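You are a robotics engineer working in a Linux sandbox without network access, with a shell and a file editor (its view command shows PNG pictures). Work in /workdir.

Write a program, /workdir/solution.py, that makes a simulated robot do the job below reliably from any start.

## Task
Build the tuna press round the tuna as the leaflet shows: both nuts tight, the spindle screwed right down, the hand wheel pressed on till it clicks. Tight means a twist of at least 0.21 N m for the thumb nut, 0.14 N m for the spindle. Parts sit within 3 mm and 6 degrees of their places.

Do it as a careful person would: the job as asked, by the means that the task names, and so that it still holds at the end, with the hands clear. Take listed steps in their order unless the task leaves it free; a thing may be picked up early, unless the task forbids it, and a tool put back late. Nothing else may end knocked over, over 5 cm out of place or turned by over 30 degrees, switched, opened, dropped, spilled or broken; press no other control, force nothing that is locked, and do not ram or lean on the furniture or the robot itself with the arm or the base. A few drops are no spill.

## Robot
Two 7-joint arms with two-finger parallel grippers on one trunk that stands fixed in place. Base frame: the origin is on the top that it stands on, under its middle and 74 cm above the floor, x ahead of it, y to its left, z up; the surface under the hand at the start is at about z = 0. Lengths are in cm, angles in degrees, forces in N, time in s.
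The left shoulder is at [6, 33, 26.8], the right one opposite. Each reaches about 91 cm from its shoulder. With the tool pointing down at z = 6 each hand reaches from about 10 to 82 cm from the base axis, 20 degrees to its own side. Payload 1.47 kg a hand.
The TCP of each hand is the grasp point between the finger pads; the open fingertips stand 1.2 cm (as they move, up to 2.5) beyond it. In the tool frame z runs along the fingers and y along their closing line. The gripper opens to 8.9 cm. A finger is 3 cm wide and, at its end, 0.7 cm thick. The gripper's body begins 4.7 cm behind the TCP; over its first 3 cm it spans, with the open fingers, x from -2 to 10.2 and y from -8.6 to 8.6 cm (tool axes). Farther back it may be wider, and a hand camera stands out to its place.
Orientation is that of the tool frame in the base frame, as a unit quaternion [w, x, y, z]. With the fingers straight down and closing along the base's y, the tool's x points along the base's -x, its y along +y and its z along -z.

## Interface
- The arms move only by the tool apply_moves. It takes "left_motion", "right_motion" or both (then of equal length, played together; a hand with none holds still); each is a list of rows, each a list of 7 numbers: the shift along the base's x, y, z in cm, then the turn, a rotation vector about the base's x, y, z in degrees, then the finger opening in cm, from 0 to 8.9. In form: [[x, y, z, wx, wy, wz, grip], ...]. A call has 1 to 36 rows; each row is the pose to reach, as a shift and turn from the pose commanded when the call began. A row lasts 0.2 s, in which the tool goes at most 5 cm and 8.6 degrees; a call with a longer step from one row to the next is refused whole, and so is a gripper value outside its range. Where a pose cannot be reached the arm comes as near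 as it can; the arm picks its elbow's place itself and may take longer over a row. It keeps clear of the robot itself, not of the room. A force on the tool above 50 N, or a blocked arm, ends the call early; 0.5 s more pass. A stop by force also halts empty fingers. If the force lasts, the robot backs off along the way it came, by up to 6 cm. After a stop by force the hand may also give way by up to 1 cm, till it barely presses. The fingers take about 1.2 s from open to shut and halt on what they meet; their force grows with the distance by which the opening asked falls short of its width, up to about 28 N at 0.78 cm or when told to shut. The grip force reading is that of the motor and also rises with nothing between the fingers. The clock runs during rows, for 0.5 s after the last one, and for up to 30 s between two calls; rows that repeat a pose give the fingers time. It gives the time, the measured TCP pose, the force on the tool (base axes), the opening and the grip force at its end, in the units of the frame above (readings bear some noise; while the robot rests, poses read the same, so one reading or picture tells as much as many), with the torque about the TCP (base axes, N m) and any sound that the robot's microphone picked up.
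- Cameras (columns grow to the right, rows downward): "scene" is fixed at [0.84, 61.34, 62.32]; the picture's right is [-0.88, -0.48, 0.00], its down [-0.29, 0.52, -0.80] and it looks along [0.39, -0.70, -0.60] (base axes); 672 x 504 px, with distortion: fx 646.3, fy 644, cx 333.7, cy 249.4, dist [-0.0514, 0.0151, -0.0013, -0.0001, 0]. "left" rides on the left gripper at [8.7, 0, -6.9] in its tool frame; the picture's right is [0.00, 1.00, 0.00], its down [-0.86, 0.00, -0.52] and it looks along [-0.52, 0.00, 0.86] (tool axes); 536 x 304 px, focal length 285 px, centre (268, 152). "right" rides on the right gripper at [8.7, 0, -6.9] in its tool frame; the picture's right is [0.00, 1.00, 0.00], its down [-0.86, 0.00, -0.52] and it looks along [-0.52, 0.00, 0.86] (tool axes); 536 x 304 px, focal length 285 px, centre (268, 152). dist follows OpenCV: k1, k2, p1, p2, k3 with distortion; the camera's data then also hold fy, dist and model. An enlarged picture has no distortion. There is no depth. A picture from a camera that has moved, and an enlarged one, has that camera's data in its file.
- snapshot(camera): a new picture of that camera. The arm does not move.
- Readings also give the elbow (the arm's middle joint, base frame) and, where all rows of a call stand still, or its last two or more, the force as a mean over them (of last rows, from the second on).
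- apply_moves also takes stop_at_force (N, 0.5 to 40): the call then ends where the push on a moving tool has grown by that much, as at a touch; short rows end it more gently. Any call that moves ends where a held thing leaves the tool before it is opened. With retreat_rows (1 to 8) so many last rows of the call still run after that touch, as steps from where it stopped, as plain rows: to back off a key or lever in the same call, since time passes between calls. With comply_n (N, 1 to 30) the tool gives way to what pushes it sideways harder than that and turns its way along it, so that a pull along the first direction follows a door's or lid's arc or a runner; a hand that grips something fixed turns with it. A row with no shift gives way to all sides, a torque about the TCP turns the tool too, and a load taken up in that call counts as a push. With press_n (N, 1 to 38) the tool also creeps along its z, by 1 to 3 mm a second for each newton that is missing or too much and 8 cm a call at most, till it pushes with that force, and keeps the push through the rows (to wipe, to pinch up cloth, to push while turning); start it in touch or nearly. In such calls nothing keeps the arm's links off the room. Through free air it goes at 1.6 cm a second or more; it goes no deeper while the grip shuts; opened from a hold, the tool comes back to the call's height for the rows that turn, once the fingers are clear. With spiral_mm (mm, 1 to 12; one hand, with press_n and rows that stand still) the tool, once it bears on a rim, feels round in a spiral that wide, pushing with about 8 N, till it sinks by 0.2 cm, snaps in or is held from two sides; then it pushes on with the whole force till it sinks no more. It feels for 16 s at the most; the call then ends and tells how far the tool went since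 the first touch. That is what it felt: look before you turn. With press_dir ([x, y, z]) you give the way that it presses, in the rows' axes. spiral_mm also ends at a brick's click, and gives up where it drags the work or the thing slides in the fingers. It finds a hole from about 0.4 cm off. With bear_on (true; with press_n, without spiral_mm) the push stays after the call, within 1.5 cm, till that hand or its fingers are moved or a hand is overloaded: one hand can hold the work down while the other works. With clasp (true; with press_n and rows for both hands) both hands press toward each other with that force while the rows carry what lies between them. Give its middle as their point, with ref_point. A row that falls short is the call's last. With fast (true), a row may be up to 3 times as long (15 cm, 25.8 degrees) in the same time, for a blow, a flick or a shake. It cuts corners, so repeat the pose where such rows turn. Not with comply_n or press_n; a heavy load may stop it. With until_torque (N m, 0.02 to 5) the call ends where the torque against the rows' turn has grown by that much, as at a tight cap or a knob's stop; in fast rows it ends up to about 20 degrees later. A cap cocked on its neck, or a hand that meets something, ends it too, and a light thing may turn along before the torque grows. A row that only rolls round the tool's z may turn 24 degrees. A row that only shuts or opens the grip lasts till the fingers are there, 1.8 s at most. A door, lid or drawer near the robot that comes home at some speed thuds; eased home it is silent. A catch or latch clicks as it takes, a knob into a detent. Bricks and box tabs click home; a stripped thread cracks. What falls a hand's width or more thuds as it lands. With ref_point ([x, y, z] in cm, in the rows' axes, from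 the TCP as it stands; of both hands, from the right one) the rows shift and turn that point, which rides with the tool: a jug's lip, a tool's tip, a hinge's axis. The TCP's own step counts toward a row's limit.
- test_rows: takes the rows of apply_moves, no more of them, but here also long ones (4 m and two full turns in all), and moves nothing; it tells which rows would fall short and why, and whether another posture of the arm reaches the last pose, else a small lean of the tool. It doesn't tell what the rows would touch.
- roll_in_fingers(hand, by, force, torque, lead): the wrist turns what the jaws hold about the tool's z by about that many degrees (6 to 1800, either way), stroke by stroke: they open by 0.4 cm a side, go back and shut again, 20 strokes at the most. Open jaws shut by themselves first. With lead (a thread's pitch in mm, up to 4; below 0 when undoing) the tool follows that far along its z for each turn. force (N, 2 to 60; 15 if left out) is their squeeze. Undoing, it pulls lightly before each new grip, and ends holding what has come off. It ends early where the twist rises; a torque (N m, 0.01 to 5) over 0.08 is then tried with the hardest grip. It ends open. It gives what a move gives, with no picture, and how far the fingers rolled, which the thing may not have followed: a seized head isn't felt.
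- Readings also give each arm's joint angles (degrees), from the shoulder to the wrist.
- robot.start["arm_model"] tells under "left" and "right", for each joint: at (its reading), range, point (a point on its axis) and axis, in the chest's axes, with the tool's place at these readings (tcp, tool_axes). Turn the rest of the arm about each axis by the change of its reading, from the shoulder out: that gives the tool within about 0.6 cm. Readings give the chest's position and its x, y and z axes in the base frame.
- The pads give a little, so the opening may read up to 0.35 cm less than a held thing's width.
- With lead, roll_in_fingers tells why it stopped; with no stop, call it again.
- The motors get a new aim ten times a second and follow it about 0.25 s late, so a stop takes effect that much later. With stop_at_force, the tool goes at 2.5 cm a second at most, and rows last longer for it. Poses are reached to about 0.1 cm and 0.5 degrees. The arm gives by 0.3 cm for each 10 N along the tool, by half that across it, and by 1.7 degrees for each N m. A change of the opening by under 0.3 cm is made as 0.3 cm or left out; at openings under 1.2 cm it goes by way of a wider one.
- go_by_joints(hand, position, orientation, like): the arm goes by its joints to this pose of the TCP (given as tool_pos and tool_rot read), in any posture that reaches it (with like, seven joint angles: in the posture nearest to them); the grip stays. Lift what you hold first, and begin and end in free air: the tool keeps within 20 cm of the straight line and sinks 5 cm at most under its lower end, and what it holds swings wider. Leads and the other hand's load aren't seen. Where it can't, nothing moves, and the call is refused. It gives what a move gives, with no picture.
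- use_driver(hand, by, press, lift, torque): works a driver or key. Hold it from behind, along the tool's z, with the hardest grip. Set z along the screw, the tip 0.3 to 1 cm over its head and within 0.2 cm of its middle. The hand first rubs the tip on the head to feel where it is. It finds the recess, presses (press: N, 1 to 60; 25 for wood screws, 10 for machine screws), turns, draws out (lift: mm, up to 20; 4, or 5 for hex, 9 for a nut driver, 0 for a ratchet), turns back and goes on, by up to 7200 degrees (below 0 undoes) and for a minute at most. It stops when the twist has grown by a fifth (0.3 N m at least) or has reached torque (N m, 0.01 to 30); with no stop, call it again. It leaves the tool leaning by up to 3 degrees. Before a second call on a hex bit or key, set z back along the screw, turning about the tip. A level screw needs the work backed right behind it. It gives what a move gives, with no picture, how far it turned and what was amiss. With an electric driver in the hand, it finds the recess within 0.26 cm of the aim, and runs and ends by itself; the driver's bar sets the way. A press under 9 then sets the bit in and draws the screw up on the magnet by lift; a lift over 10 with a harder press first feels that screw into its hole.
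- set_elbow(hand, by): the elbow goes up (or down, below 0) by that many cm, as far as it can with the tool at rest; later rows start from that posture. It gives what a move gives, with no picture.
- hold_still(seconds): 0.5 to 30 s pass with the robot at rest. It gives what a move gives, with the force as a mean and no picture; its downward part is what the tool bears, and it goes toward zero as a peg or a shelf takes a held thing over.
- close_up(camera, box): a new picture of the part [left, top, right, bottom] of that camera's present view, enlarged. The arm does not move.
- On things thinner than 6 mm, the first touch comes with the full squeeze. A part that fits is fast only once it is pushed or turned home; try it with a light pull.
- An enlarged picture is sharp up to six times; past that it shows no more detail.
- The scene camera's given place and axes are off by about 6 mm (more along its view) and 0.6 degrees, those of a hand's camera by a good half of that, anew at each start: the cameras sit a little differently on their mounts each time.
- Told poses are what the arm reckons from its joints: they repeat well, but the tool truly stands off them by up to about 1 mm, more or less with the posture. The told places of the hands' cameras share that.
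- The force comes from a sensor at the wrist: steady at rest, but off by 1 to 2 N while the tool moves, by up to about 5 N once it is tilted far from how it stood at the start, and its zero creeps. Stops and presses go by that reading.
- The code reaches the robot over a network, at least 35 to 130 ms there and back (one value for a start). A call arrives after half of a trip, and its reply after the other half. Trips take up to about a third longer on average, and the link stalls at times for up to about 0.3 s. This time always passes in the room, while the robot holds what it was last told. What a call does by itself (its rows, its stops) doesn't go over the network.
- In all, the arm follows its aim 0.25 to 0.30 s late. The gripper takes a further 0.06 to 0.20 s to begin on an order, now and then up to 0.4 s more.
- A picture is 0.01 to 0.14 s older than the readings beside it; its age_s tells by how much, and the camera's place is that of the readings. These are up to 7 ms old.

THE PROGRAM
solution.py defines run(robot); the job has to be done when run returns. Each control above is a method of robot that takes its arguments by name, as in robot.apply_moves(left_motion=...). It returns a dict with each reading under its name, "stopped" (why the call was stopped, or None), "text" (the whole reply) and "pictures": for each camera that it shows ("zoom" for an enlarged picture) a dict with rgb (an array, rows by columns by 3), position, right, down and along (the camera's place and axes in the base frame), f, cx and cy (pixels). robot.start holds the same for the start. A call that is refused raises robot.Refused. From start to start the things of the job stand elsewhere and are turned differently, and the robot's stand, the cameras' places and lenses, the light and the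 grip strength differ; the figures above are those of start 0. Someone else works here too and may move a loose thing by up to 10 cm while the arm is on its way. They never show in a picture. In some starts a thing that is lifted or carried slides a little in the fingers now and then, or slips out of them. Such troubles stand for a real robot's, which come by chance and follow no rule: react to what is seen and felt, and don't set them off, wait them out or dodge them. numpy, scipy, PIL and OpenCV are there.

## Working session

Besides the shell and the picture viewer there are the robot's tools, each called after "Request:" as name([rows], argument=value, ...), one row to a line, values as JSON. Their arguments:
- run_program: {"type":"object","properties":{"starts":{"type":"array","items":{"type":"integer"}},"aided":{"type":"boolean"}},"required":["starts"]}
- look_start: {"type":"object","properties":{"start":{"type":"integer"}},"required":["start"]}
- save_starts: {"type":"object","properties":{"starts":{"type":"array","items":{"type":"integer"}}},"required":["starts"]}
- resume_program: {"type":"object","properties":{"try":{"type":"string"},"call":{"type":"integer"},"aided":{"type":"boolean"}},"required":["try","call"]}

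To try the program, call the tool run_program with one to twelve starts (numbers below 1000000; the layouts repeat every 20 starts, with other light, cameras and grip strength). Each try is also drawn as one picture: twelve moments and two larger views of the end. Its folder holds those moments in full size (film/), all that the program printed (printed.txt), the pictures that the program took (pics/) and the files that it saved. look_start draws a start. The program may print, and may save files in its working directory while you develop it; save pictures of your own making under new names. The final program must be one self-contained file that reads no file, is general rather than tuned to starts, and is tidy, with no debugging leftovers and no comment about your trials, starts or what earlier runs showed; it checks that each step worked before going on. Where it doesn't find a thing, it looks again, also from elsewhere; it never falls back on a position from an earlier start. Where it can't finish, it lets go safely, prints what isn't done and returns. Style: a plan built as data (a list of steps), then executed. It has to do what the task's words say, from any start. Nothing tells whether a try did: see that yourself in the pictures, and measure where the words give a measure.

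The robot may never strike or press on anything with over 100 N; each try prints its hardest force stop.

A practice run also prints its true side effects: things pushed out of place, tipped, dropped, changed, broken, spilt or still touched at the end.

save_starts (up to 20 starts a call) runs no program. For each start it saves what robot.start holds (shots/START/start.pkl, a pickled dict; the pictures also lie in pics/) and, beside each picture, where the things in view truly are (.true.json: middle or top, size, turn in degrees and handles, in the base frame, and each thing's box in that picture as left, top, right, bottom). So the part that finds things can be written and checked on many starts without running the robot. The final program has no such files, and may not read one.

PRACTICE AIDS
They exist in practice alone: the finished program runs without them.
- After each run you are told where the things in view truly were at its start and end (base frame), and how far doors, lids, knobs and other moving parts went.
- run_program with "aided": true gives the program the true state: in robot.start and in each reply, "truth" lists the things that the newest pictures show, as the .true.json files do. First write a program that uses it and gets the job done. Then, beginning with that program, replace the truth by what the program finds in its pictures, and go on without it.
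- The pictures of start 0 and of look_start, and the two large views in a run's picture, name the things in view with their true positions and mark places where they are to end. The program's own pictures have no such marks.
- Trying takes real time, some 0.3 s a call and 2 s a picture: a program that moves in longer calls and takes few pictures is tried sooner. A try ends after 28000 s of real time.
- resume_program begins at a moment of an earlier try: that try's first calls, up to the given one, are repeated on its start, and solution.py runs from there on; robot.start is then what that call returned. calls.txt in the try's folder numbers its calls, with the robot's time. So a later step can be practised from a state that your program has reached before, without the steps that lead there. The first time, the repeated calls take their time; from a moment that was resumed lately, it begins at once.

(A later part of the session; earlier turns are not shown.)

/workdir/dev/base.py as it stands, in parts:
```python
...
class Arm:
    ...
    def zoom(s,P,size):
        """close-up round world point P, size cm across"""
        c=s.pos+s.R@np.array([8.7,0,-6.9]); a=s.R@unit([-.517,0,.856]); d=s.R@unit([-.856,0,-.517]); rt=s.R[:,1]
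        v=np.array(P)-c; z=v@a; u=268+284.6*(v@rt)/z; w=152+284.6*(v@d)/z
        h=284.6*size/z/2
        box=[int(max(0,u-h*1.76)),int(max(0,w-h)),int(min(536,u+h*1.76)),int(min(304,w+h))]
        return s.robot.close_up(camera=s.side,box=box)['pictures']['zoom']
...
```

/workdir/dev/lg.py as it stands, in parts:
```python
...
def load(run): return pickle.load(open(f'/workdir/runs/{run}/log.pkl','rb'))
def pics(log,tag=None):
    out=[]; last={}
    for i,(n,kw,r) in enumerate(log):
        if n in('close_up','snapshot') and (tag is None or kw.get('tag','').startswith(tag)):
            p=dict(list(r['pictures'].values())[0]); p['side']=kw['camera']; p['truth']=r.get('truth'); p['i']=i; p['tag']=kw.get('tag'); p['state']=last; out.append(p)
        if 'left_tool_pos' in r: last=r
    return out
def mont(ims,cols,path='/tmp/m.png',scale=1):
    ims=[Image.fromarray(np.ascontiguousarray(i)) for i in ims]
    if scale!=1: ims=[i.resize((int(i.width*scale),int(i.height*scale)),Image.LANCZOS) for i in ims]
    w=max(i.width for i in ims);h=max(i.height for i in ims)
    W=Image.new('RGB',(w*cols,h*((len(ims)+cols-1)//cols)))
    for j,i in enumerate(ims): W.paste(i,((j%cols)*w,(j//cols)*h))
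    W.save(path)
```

```bash
cd /workdir && ls && ls dev runs
```

```text
dev
pics
runs
shots
solution.py
start0
dev:
base.py
e1.py
e2.py
e3.py
e4.py
e5.py
e6.py
e7.py
e8.py
lg.py
logger.py
mont.py
t1.py
v0.py

runs:
002_start19
003_start14
004_start1
005_start1
006_start5
007_start5
008_start5
009_start5
010_start5
011_start5
012_start0
012_start1
012_start2
012_start3
012_start4
012_start5
012_start6
012_start7
012_start8
012_start9
```

```bash
cd /workdir && cat dev/base.py dev/logger.py dev/lg.py dev/v0.py dev/t1.py dev/e8.py; nproc; free -g
```

```text
import numpy as np, cv2
np.set_printoptions(suppress=True,linewidth=200,precision=3)
from scipy.spatial.transform import Rotation as Rot
from scipy.optimize import least_squares

def unit(v):
    v=np.asarray(v,float); return v/np.linalg.norm(v)
def quat_to_mat(q): return Rot.from_quat([q[1],q[2],q[3],q[0]]).as_matrix()
def mat_to_quat(R):
    x,y,z,w=Rot.from_matrix(R).as_quat(); return [float(w),float(x),float(y),float(z)]
def down(yaw,tilt=0.0):
    """camera side towards yaw; tilt>0 lifts the camera side (tool z leans towards yaw)"""
    c,s=np.cos(np.radians(yaw)),np.sin(np.radians(yaw))
    R=np.array([[c,s,0],[s,-c,0],[0,0,-1.0]])
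    return R@Rot.from_euler('y',tilt,degrees=True).as_matrix()

class Kin:
    def __init__(s,model,chest):
        s.at=np.array(model['at']); s.pt=np.array(model['point'])+chest; s.ax=np.array([unit(a) for a in model['axis']])
        s.tcp=np.array(model['tcp'])+chest; s.R=np.array(model['tool_axes']).T; s.range=np.array(model['range'])
    def fk(s,q):
        R=np.eye(3); t=np.zeros(3); pts=[]
        for p,a,d in zip(s.pt,s.ax,np.radians(np.asarray(q)-s.at)):
            pts.append(R@p+t)
            Q=Rot.from_rotvec(a*d).as_matrix()
            t=t+R@(p-Q@p); R=R@Q
        return R@s.tcp+t,R@s.R,np.array(pts)
    def ik(s,pos,R,j3=0.0,seed=None):
        az=np.degrees(np.arctan2(*(pos-s.pt[0])[1::-1])); sg=s.ax[0][2]
        yaw=np.degrees(np.arctan2(R[1,0],R[0,0]))
        j7=((az-yaw)*sg+180)%360-180
        q0=np.array([az*sg,-10,j3,115,0,75,j7]) if seed is None else np.array(seed,float)
        def res(q):
            p,Q,_=s.fk(q)
            return np.r_[p-pos,30*Rot.from_matrix(Q@R.T).as_rotvec(),0.01*(q[2]-j3)]
        r=least_squares(res,q0)
        return r.x,np.linalg.norm(r.fun[:6])

class Arm:
    def __init__(s,robot,side):
        s.robot=robot; s.side=side; s.kin=Kin(__import__('pickle').load(open('/workdir/shots/0/start.pkl','rb'))['arm_model'][side],np.array([0,0,26.8]))
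        s.read(robot.start if side+'_tool_pos' in robot.start else robot.hold_still(seconds=0.5)); s.sync(); s.grip=min(8.9,s.opening) if s.last[side+'_finger_force']<10 else 0
    def read(s,r):
        s.last=r
        s.pos=np.array(r[s.side+'_tool_pos']); s.R=quat_to_mat(r[s.side+'_tool_rot'])
        s.q=np.array(r[s.side+'_joint angles']); s.F=np.array(r[s.side+'_ft_force']); s.T=np.array(r[s.side+'_wrist_torque'])
        s.opening=r[s.side+'_opening']; s.elbow=np.array(r[s.side+'_elbow'])
        return r
    def sync(s): s.cpos=s.pos.copy(); s.cR=s.R.copy()
    def joint(s,pos,R):
        pos=np.array(pos,float)
        q,e=s.kin.ik(pos,R)
        r=s.read(s.robot.go_by_joints(hand=s.side,position=pos.tolist(),orientation=mat_to_quat(R),like=q.tolist()))
        s.cpos=pos; s.cR=R
        if r['stopped']: print('joint',s.side,pos,r['text'])
        return r
    def move(s,pos=None,R=None,grip=None,step=4.0,turn=8.0,hold=0,**kw):
        pos=s.cpos if pos is None else np.array(pos,float); R=s.cR if R is None else R
        if grip is not None: s.grip=grip
        while True:
            d=pos-s.cpos; w=Rot.from_matrix(R@s.cR.T).as_rotvec(degrees=True)
            n=max(1,int(np.ceil(max(np.linalg.norm(d)/step,np.linalg.norm(w)/turn))))
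            m=min(n,36-hold)
            rows=[[*(d*i/n),*(w*i/n),s.grip] for i in range(1,m+1)]
            rows+=[rows[-1]]*hold
            r=s.read(s.robot.apply_moves(**{s.side+'_motion':[[float(x) for x in k] for k in rows]},**kw))
            if r['stopped']: s.sync(); return r
            s.cpos=s.cpos+d*m/n; s.cR=Rot.from_rotvec(w*m/n,degrees=True).as_matrix()@s.cR
            if m==n: return r
    def zoom(s,P,size):
        """close-up round world point P, size cm across"""
        c=s.pos+s.R@np.array([8.7,0,-6.9]); a=s.R@unit([-.517,0,.856]); d=s.R@unit([-.856,0,-.517]); rt=s.R[:,1]
        v=np.array(P)-c; z=v@a; u=268+284.6*(v@rt)/z; w=152+284.6*(v@d)/z
        h=284.6*size/z/2
        box=[int(max(0,u-h*1.76)),int(max(0,w-h)),int(min(536,u+h*1.76)),int(min(304,w+h))]
        return s.robot.close_up(camera=s.side,box=box)['pictures']['zoom']
def look_pose(P,yaw,dist,tilt=0):
    R=down(yaw,tilt); c=np.array(P)-dist*(R@unit([-.517,0,.856]))
    return c-R@np.array([8.7,0,-6.9]),R

def tip(w): return 1.2+np.sqrt(30.25-(w/2-0.9)**2)-4.204
def show(a,tag):
    r=a.last
    ex=[l[:200] for l in r['text'].split('\n') if not l.startswith(('left_','right_','chest','time_s','truth')) and 'joints allow' not in l and 'changed by as much' not in l]
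    print(f"{tag:16s} t={r['time_s']} pos={a.pos} F={a.F} T={a.T} open={a.opening} ff={r[a.side+'_finger_force']}", 'STOP' if r['stopped'] else '',ex or '')
def truth(robot,*names):
    r=robot.snapshot(camera='scene')
    for t in r['truth']:
        if t['name'] in names: print('   TRUE',t['name'],t['centre'],t['yaw'],t['tilt'],t['foot_top_z'])
def pick(a,P,tz,w,yaw,grip=0,margin=1.5,top=22):
    a.joint([P[0],P[1],top],down(yaw)); a.move([P[0],P[1],tz+tip(w)+4],grip=w+margin); a.move(grip=w+margin)
    a.move([P[0],P[1],tz+tip(w)],step=1,stop_at_force=5); show(a,'down')
    if grip is None: return
    a.move(grip=grip); show(a,'shut'); a.move([P[0],P[1],top]); show(a,'lift')
def put(a,P,z,yaw,w,f=4,top=22,clear=2.5,release=True):
    a.joint([P[0],P[1],top],down(yaw)); a.move([P[0],P[1],z+clear]); show(a,'over'); a.robot.snapshot(camera=a.side)
    a.move([P[0],P[1],z-0.6],step=0.3,stop_at_force=f); show(a,f'put exp {z:.2f}')
    if release: a.move(grip=w+1.0); show(a,'open'); a.move([P[0],P[1],top])
def roll(a,**kw):
    r=a.read(a.robot.roll_in_fingers(hand=a.side,**kw)); a.sync(); a.grip=a.opening; show(a,'roll'); return r


class _Log:
    """dev only: records every call"""
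    def __init__(s, robot):
        import pickle
        s._r = robot; s.Refused = robot.Refused; s.log = []; s.start = robot.start
        if 'arm_model' not in s.start:
            st = dict(robot.hold_still(seconds=0.5)); st['arm_model'] = pickle.load(open('/workdir/shots/0/start.pkl', 'rb'))['arm_model']; s.start = st
        s.log.append(('start', {}, s.start)); s.tag = ''
    def __getattr__(s, name):
        f = getattr(s._r, name)
        def call(**kw):
            r = f(**kw)
            s.log.append((name, dict(kw, tag=s.tag), r))
            odd = [l[:160] for l in r.get('text', '').split('\n') if any(w in l for w in ('leant', 'hardest', 'blocked', 'heard', 'left the tool', 'short', 'overload'))]
            if odd and name != 'test_rows': print('  !!', len(s.log) - 1, name, odd)
            return r
        return call
    def save(s):
        import pickle
        pickle.dump(s.log, open('log.pkl', 'wb'))
_run = run
def run(robot):
    import time
    t = time.time(); lg = _Log(robot)
    try: _run(lg)
    finally: lg.save(); print('real s', round(time.time() - t), 'calls', len(lg.log))
import pickle, numpy as np, glob
from PIL import Image
def load(run): return pickle.load(open(f'/workdir/runs/{run}/log.pkl','rb'))
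def pics(log,tag=None):
    out=[]; last={}
    for i,(n,kw,r) in enumerate(log):
        if n in('close_up','snapshot') and (tag is None or kw.get('tag','').startswith(tag)):
            p=dict(list(r['pictures'].values())[0]); p['side']=kw['camera']; p['truth']=r.get('truth'); p['i']=i; p['tag']=kw.get('tag'); p['state']=last; out.append(p)
        if 'left_tool_pos' in r: last=r
    return out
def mont(ims,cols,path='/tmp/m.png',scale=1):
    ims=[Image.fromarray(np.ascontiguousarray(i)) for i in ims]
    if scale!=1: ims=[i.resize((int(i.width*scale),int(i.height*scale)),Image.LANCZOS) for i in ims]
    w=max(i.width for i in ims);h=max(i.height for i in ims)
    W=Image.new('RGB',(w*cols,h*((len(ims)+cols-1)//cols)))
    for j,i in enumerate(ims): W.paste(i,((j%cols)*w,(j//cols)*h))
    W.save(path)
import numpy as np, cv2
from scipy.spatial.transform import Rotation as Rot
from scipy.optimize import least_squares
np.set_printoptions(suppress=True,linewidth=200,precision=3)
def unit(v):
    v=np.asarray(v,float); return v/np.linalg.norm(v,axis=-1,keepdims=True)
class View:
    def __init__(s,pic,mount=np.zeros(6)):
        s.rgb=np.asarray(pic['rgb']); s.f=pic['f']; s.c=np.array([pic['cx'],pic['cy']])-0.5
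        s.told=np.array(pic['position'],float),np.array([pic['right'],pic['down'],pic['along']],float).T
        s.img=cv2.GaussianBlur(s.rgb.astype(np.float32),(0,0),0.7); s.set(mount)
    def set(s,m):
        p,A=s.told; s.pos=p+A@m[:3]; s.A=A@Rot.from_rotvec(m[3:],degrees=True).as_matrix()
    def project(s,P):
        q=(np.asarray(P)-s.pos)@s.A; return s.c+s.f*q[...,:2]/q[...,2:]
    def on_plane(s,uv,z):
        uv=np.asarray(uv,float); d=np.concatenate([(uv-s.c)/s.f,np.ones(uv.shape[:-1]+(1,))],-1)@s.A.T
        return s.pos+d*((z-s.pos[2])/d[...,2:])
def sample(img,uv):
    uv=uv.astype(np.float32); return cv2.remap(img,uv[...,0],uv[...,1],cv2.INTER_LINEAR,borderMode=cv2.BORDER_REPLICATE)
def edges(v,P,N,reach,img,signed):
    """P points, N outward 3D normals (perp. to tangent T); returns found uv, normal, strength"""
    P,T=P
    uv=v.project(P); t=unit(v.project(P+.01*T)-uv); n=np.c_[t[:,1],-t[:,0]]
    n*=np.sign(np.sum(n*(v.project(P+.01*N)-uv),1))[:,None]
    s=np.arange(-reach-1,reach+1.01,.5)
    prof=np.mean([sample(img,uv[:,None]+s[:,None]*n[:,None]+k*t[:,None]) for k in(-1.5,0,1.5)],0)
    g=prof[:,2:]-prof[:,:-2]; s=s[1:-1]
    g=np.maximum(g,0) if signed else np.linalg.norm(g,axis=2)
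    k=np.argmax((g*np.exp(-.5*(s/reach)**2))[:,1:-1],1)+1; i=np.arange(len(k))
    a,b,c=g[i,k-1],g[i,k],g[i,k+1]; d=np.clip(.5*(a-c)/np.minimum(a-2*b+c,-1e-6),-1,1)
    h,w=img.shape[:2]; ok=(uv[:,0]>reach+2)&(uv[:,0]<w-reach-3)&(uv[:,1]>reach+2)&(uv[:,1]<h-reach-3)
    return uv+(s[k]+.5*d)[:,None]*n,n,b*ok
def press_model(v,x,G):
    C=np.array([x[0],x[1],0]); a=np.linspace(0,2*np.pi,90,endpoint=False); e=np.c_[np.cos(a),np.sin(a),0*a]; t=np.c_[-e[:,1],e[:,0],0*a]
    ri,ro,h,L,W=G[:5]; up=np.array([0,0,1.])
    face=lambda P,N:np.sum((v.pos0-P)*N,1)>0
    Po=C+ro*e; Po[:,2]=np.where(face(v.C0+5.8*e,e),4.2,4.2+h); Pi=C+ri*e; Pi[:,2]=np.where(face(v.C0+5.3*e,-e),4.2,4.2+h)
    R=Rot.from_euler('z',x[2],degrees=True).as_matrix(); Ps=[];Ts=[];Ns=[]
    for n,t_,d,l in(([1,0,0],[0,1,0],W,L),([-1,0,0],[0,1,0],W,L),([0,1,0],[1,0,0],L,W),([0,-1,0],[1,0,0],L,W)):
        n=R@n;t_=R@t_; u=np.linspace(-.9,.9,30)[:,None]; P=C+n*d+u*l*t_; N=np.tile(n,(30,1)); P[:,2]=np.where(face(v.C0+n*8.5*np.ones((30,1))*(d>8)+n*6.5*(d<8)+n*2*(d>8),N),1.2,4.2); Ps.append(P);Ns.append(N);Ts.append(np.tile(t_,(30,1)))
    return [(Po,t,-e),(Pi,t,e),(np.vstack(Ps),np.vstack(Ts),np.vstack(Ns))]
from lg import *; from v0 import *
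import sys
G0=np.array([5.3,5.8,.4,10.5,6.5])
def calib(ps,C,free=False,G=G0,use=(0,1,2)):
    vs=[View(p) for p in ps]
    x=np.r_[np.zeros(6),C,0,G,0,0]
    for v in vs:
        v.pos0=v.pos.copy(); v.C0=np.r_[C,4.2]; I=v.img
        v.yel=(I[...,0]+I[...,1])/2-I[...,2]; v.yel=-I[...,2]; v.br=-I[...,2]
        v.warm=100*(I[...,0]-I[...,2])/(I[...,0]+I[...,2]+20)
    for it,reach in enumerate((10,6,3,2.5,2.5)):
        obs=[]
        for v in vs:
            v.set(x[:6])
            for k,(P,T,N) in enumerate(press_model(v,x[6:9],x[9:14])):
                uv,n,s=edges(v,(P,T),N,reach,v.warm if it<2 else v.br,True)
                obs.append((uv,n,(s>0.3*np.median(s[s>0]))*(k in use)))
        def res(x):
            out=[];j=0
            for v in vs:
                v.set(x[:6])
                for k,(P,T,N) in enumerate(press_model(v,x[6:9],x[9:14])):
                    uv,n,w=obs[j];j+=1
                    out.append(w*(np.sum((v.project(P)-uv)*n,1)+x[14+(k==2)]))
            return np.r_[np.concatenate(out),(x[9:14]-G)*(0.1 if free and it>1 else 1000),x[14:]*1,x[:6]*.3]
        r=least_squares(res,x,loss='cauchy',f_scale=reach/6); x=r.x
    return x,np.median(abs(r.fun[r.fun!=0])),vs
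if __name__=='__main__':
  for s in range(10):
    l=load(f'012_start{s}'); C=[t['centre'] for t in l[0][2]['truth'] if 'plinth' in t['name']][0][:2]
    for side in('left','right'):
        x,e,vs=calib([p for p in pics(l,'calib') if p['side']==side],np.array(C),True)
        print(s,side[0],x[:6],x[6:8]-C,x[8:],round(e,2))
def from_cam(c,yaw,tilt):
    R=down(yaw,tilt); return np.array(c)-R@np.array([8.7,0,-6.9]),R
def run(robot):
    L=Arm(robot,'left'); Rr=Arm(robot,'right')
    T={t['name']:np.array(t['centre']) for t in robot.start['truth']}
    C=T['press plinth'][:2]
    def survey(a,y):
        a.joint(*from_cam([C[0]+8,C[1]+y,44],-90,21)); robot.tag='survey'; robot.close_up(camera=a.side,box=[86,0,450,206])
    survey(Rr,-38); survey(L,38); survey(L,19); survey(L,0)
    def calib(a,yaws):
        for y,z,back in yaws:
            R=down(y); a.joint(np.r_[C,z]+R[:,0]*back,R); robot.tag='calib'
            if z>20: robot.close_up(camera=a.side,box=[86,0,450,206])
            else: robot.snapshot(camera=a.side)
    calib(L,[(45,30,2),(-45,30,2),(-135,30,2),(-135,19.5,0),(-45,19.5,0)])
    L.joint([34,36,32],down(-90))
    survey(Rr,-19)
    calib(Rr,[(-45,30,2),(45,30,2),(135,30,2),(135,19.5,0),(45,19.5,0)])
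2
               total        used        free      shared  buff/cache   available
Mem:               3           0           3           0           0           3
Swap:              0           0           0
```

```bash
cd /workdir && python3 - <<'E'
import sys; sys.path.insert(0,'dev')
from lg import *
l=load('012_start2')
ps=pics(l,'survey')
for p in ps: print(p['rgb'].shape,p['f'],p['cx'],p['cy'],p['position'],p['side'])
mont([p['rgb'] for p in ps]+[l[0][2]['pictures']['scene']['rgb']],3,scale=0.75)
for t in l[0][2]['truth']: print({k:v for k,v in t.items() if k not in('box','boxes')})
print(l[0][2].keys())
E
```

```text
(304, 536, 3) 419.0 268.0 223.8 [ 38.97 -40.93  44.04] right
(304, 536, 3) 419.0 268.0 223.8 [38.97 35.11 44.01] left
(304, 536, 3) 419.0 268.0 223.8 [39.03 16.03 43.91] left
(304, 536, 3) 419.0 268.0 223.8 [39.01 -3.08 43.94] left
(304, 536, 3) 419.0 268.0 223.8 [ 38.99 -22.02  44.08] right
{'name': 'drip dish', 'centre': [35.0, 17.0, 2.2], 'size': [10.4, 10.4, 2.0], 'yaw': -90.0, 'tilt': 0, 'foot_top_z': [1.2, 3.2]}
{'name': 'drain block', 'centre': [34.0, 29.0, 2.3], 'size': [5.3, 5.3, 2.1], 'yaw': -90.0, 'tilt': 0, 'foot_top_z': [1.2, 3.3]}
{'name': 'cake of tuna', 'centre': [47.4, 17.5, 2.7], 'size': [5.0, 5.0, 3.0], 'yaw': 35.0, 'tilt': 0, 'foot_top_z': [1.2, 4.2]}
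{'name': 'perforated sleeve', 'centre': [52.8, 27.2, 4.0], 'size': [6.1, 6.1, 6.4], 'yaw': -48.0, 'tilt': 18, 'foot_top_z': [-0.4, 8.4]}
{'name': 'plunger', 'centre': [35.7, -41.6, 2.9], 'size': [5.3, 5.3, 3.4], 'yaw': 78.0, 'tilt': 0, 'foot_top_z': [1.2, 4.6]}
{'name': 'bridge bar', 'centre': [47.5, -28.5, 3.3], 'size': [19.0, 3.2, 1.8], 'yaw': -90.0, 'tilt': 0, 'foot_top_z': [2.4, 4.2]}
{'name': 'spacer tube', 'centre': [40.0, -28.0, 5.9], 'size': [2.0, 1.9, 9.3], 'yaw': -90.0, 'tilt': 0, 'foot_top_z': [1.2, 10.5]}
{'name': 'spacer tube', 'centre': [40.0, -34.0, 5.9], 'size': [2.0, 1.9, 9.3], 'yaw': -90.0, 'tilt': 0, 'foot_top_z': [1.2, 10.5]}
{'name': 'thumb nut', 'centre': [22.6, -22.1, 2.0], 'size': [3.0, 3.0, 1.5], 'yaw': 134.0, 'tilt': 0, 'foot_top_z': [1.2, 2.7]}
{'name': 'thumb nut', 'centre': [35.3, -31.7, 2.0], 'size': [3.0, 3.0, 1.5], 'yaw': -169.0, 'tilt': 0, 'foot_top_z': [1.2, 2.7]}
{'name': 'spindle', 'centre': [38.5, -17.2, 2.7], 'size': [3.0, 3.0, 4.8], 'yaw': 160.0, 'tilt': 90, 'foot_top_z': [1.2, 4.2]}
{'name': 'hand wheel', 'centre': [44.4, -9.9, 2.1], 'size': [5.8, 5.8, 1.7], 'yaw': 28.0, 'tilt': 0, 'foot_top_z': [1.2, 2.9]}
{'name': 'press plinth', 'centre': [31.0, -3.0, 8.5], 'size': [21.0, 13.0, 14.6], 'yaw': -90.0, 'tilt': 0, 'foot_top_z': [1.2, 15.8]}
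{'name': 'press parts board', 'centre': [36.0, -3.0, 1.4], 'size': [80.0, 30.0, 2.8], 'yaw': -90.0, 'tilt': 0, 'foot_top_z': [0.0, 2.8]}
{'name': 'tuna press leaflet', 'centre': [63.0, -3.0, 13.3], 'size': [42.0, 19.3, 26.5], 'yaw': -90.0, 'tilt': 0, 'foot_top_z': [0.0, 26.5]}
dict_keys(['stopped', 'text', 'time_s', 'left_tool_pos', 'left_tool_rot', 'left_ft_force', 'left_wrist_torque', 'left_opening', 'left_finger_force', 'left_joint angles', 'left_elbow', 'right_tool_pos', 'right_tool_rot', 'right_ft_force', 'right_wrist_torque', 'right_opening', 'right_finger_force', 'right_joint angles', 'right_elbow', 'chest position', 'chest axes', 'truth', 'pictures', 'arm_model'])
```

View /tmp/m.png

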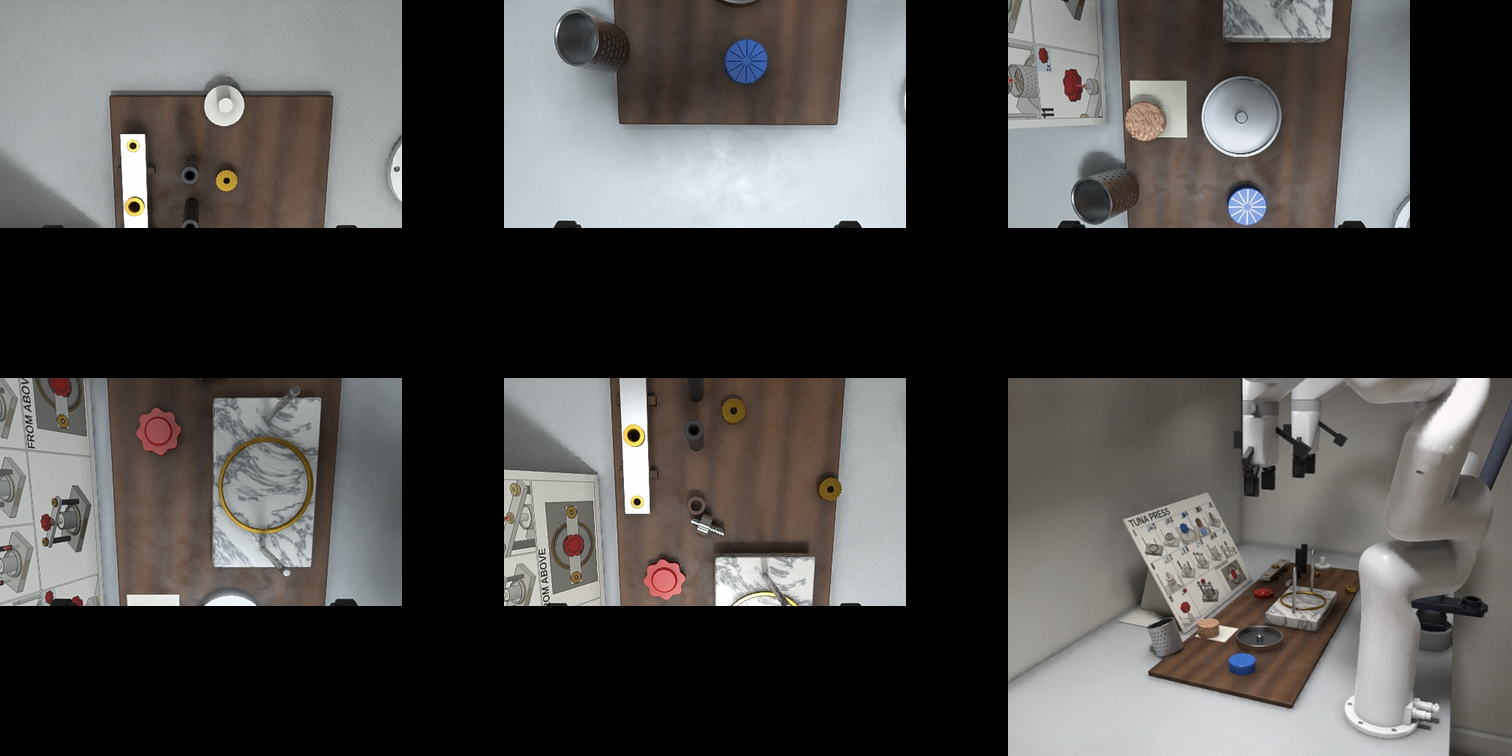

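```bash
cd /workdir && python3 - <<'E'
import sys; sys.path.insert(0,'dev')
from lg import *
ims=[]
for s in (0,1,3,4,5,6,7,8,9):
    l=load(f'012_start{s}')
    ps=pics(l,'survey')
    ims+= [ps[i]['rgb'] for i in (1,2,3,4,0)]
mont(ims,5,scale=0.62)
E
```

```text
(no output)
```

View /tmp/m.png

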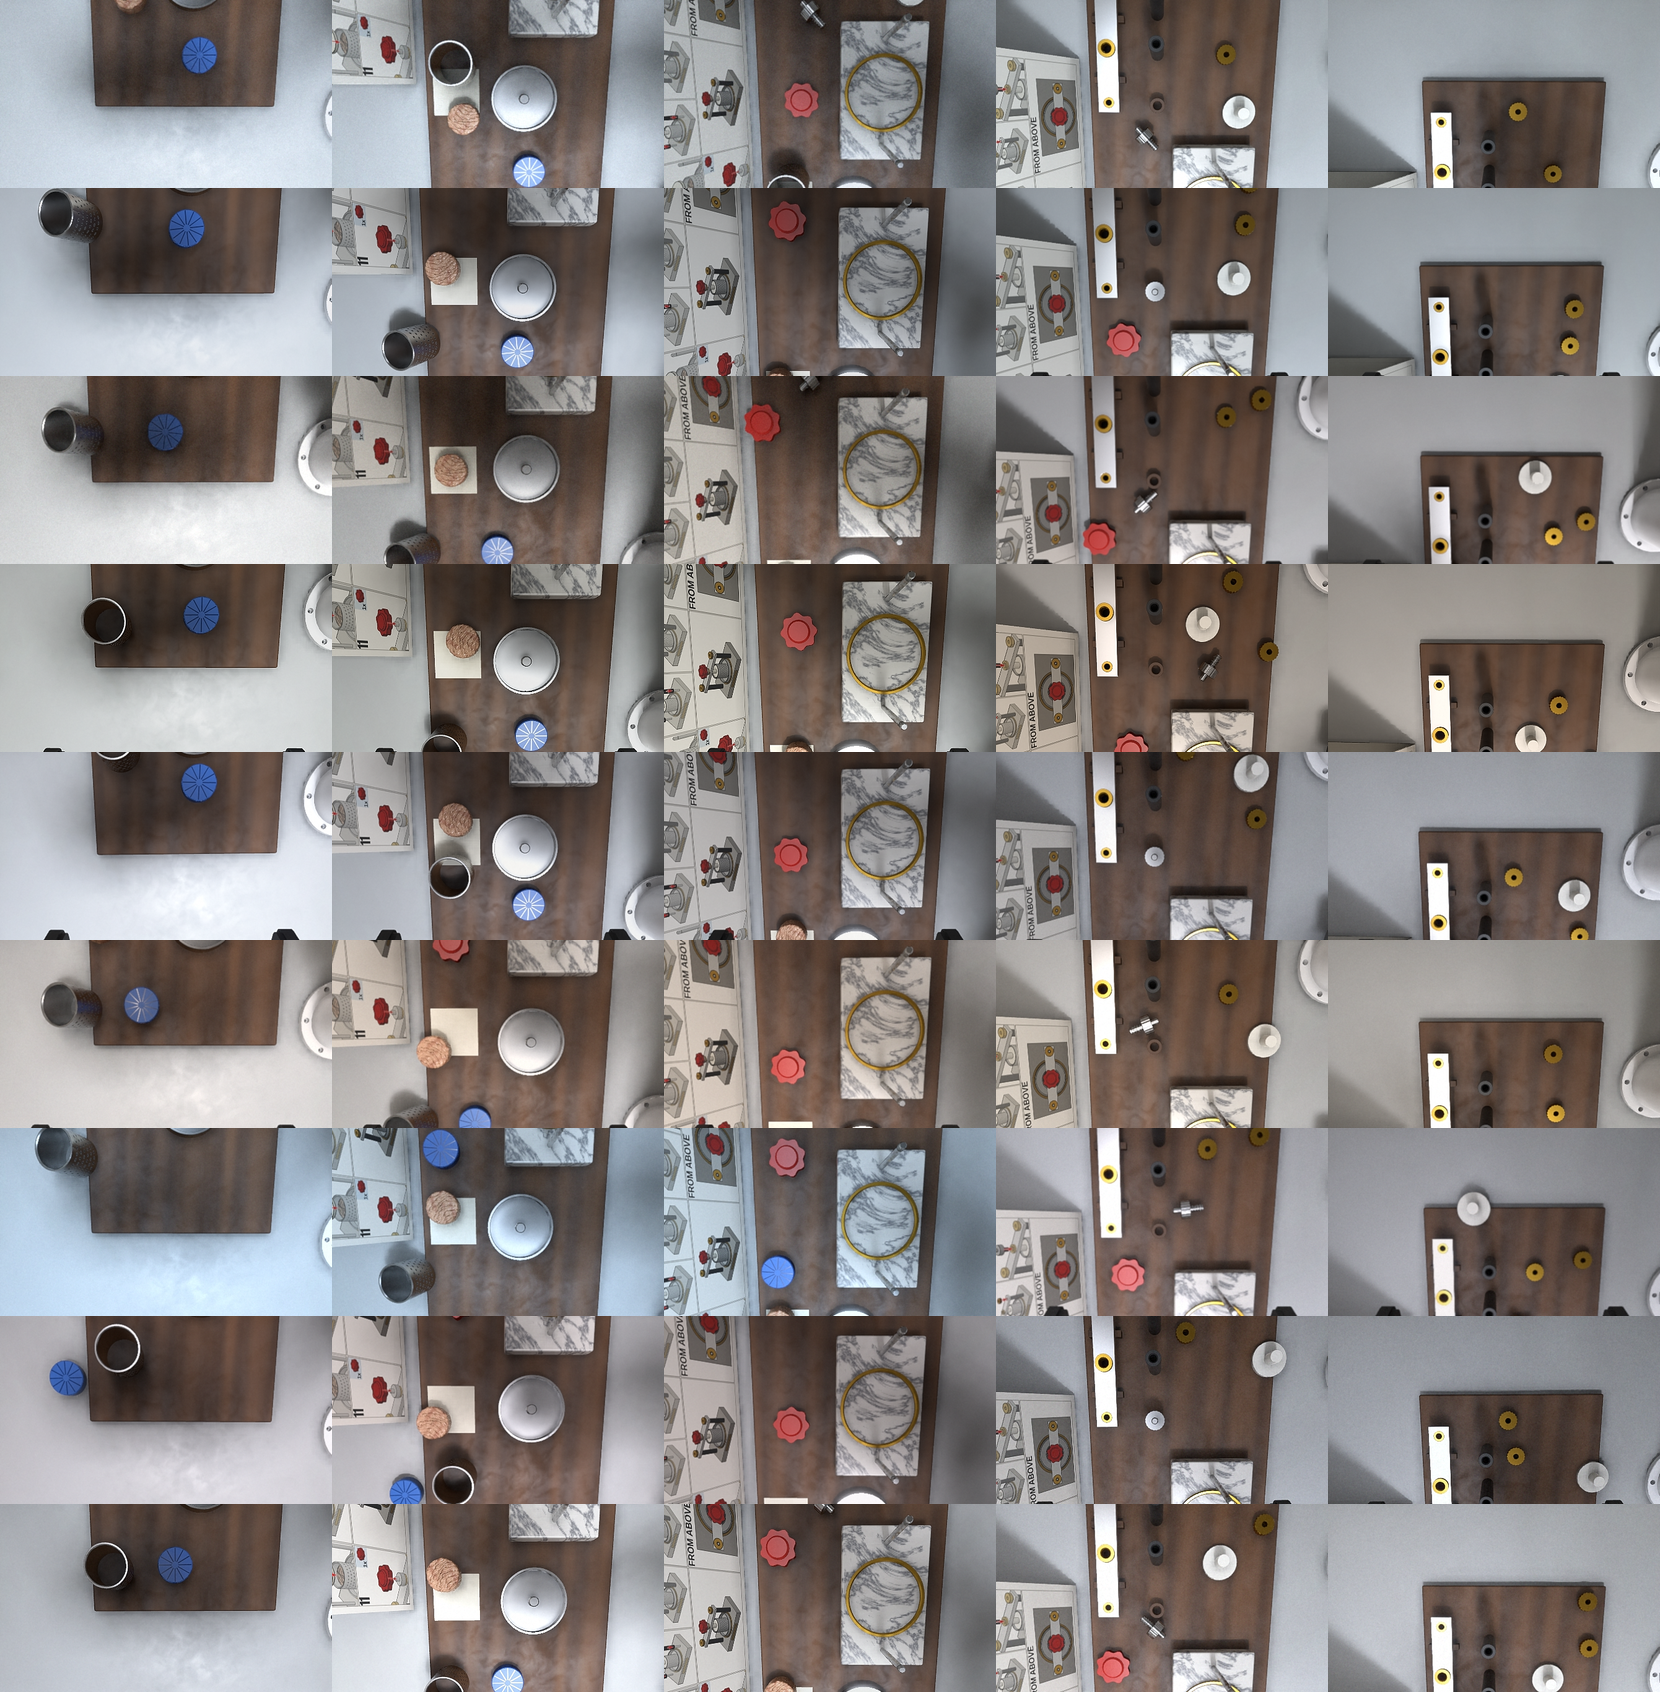

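```bash
cd /workdir && ls runs/005_start1/pics | grep -v json | tr '\n' ' '; python3 - <<'E'
import sys; sys.path.insert(0,'dev')
from lg import *
fs=sorted(glob.glob('runs/005_start1/pics/*zoom.png'))
ims=[np.array(Image.open(f).convert('RGB'))[:,88:448] for f in fs]
print(len(ims))
mont(ims,5,scale=0.95)
E
```

```text
000_left.png 000_right.png 000_scene.png 005_zoom.png 007_zoom.png 009_zoom.png 011_zoom.png 014_zoom.png 018_right.png 019_zoom.png 020_zoom.png 022_zoom.png 024_zoom.png 027_zoom.png 029_zoom.png 031_zoom.png 032_scene.png 12
```

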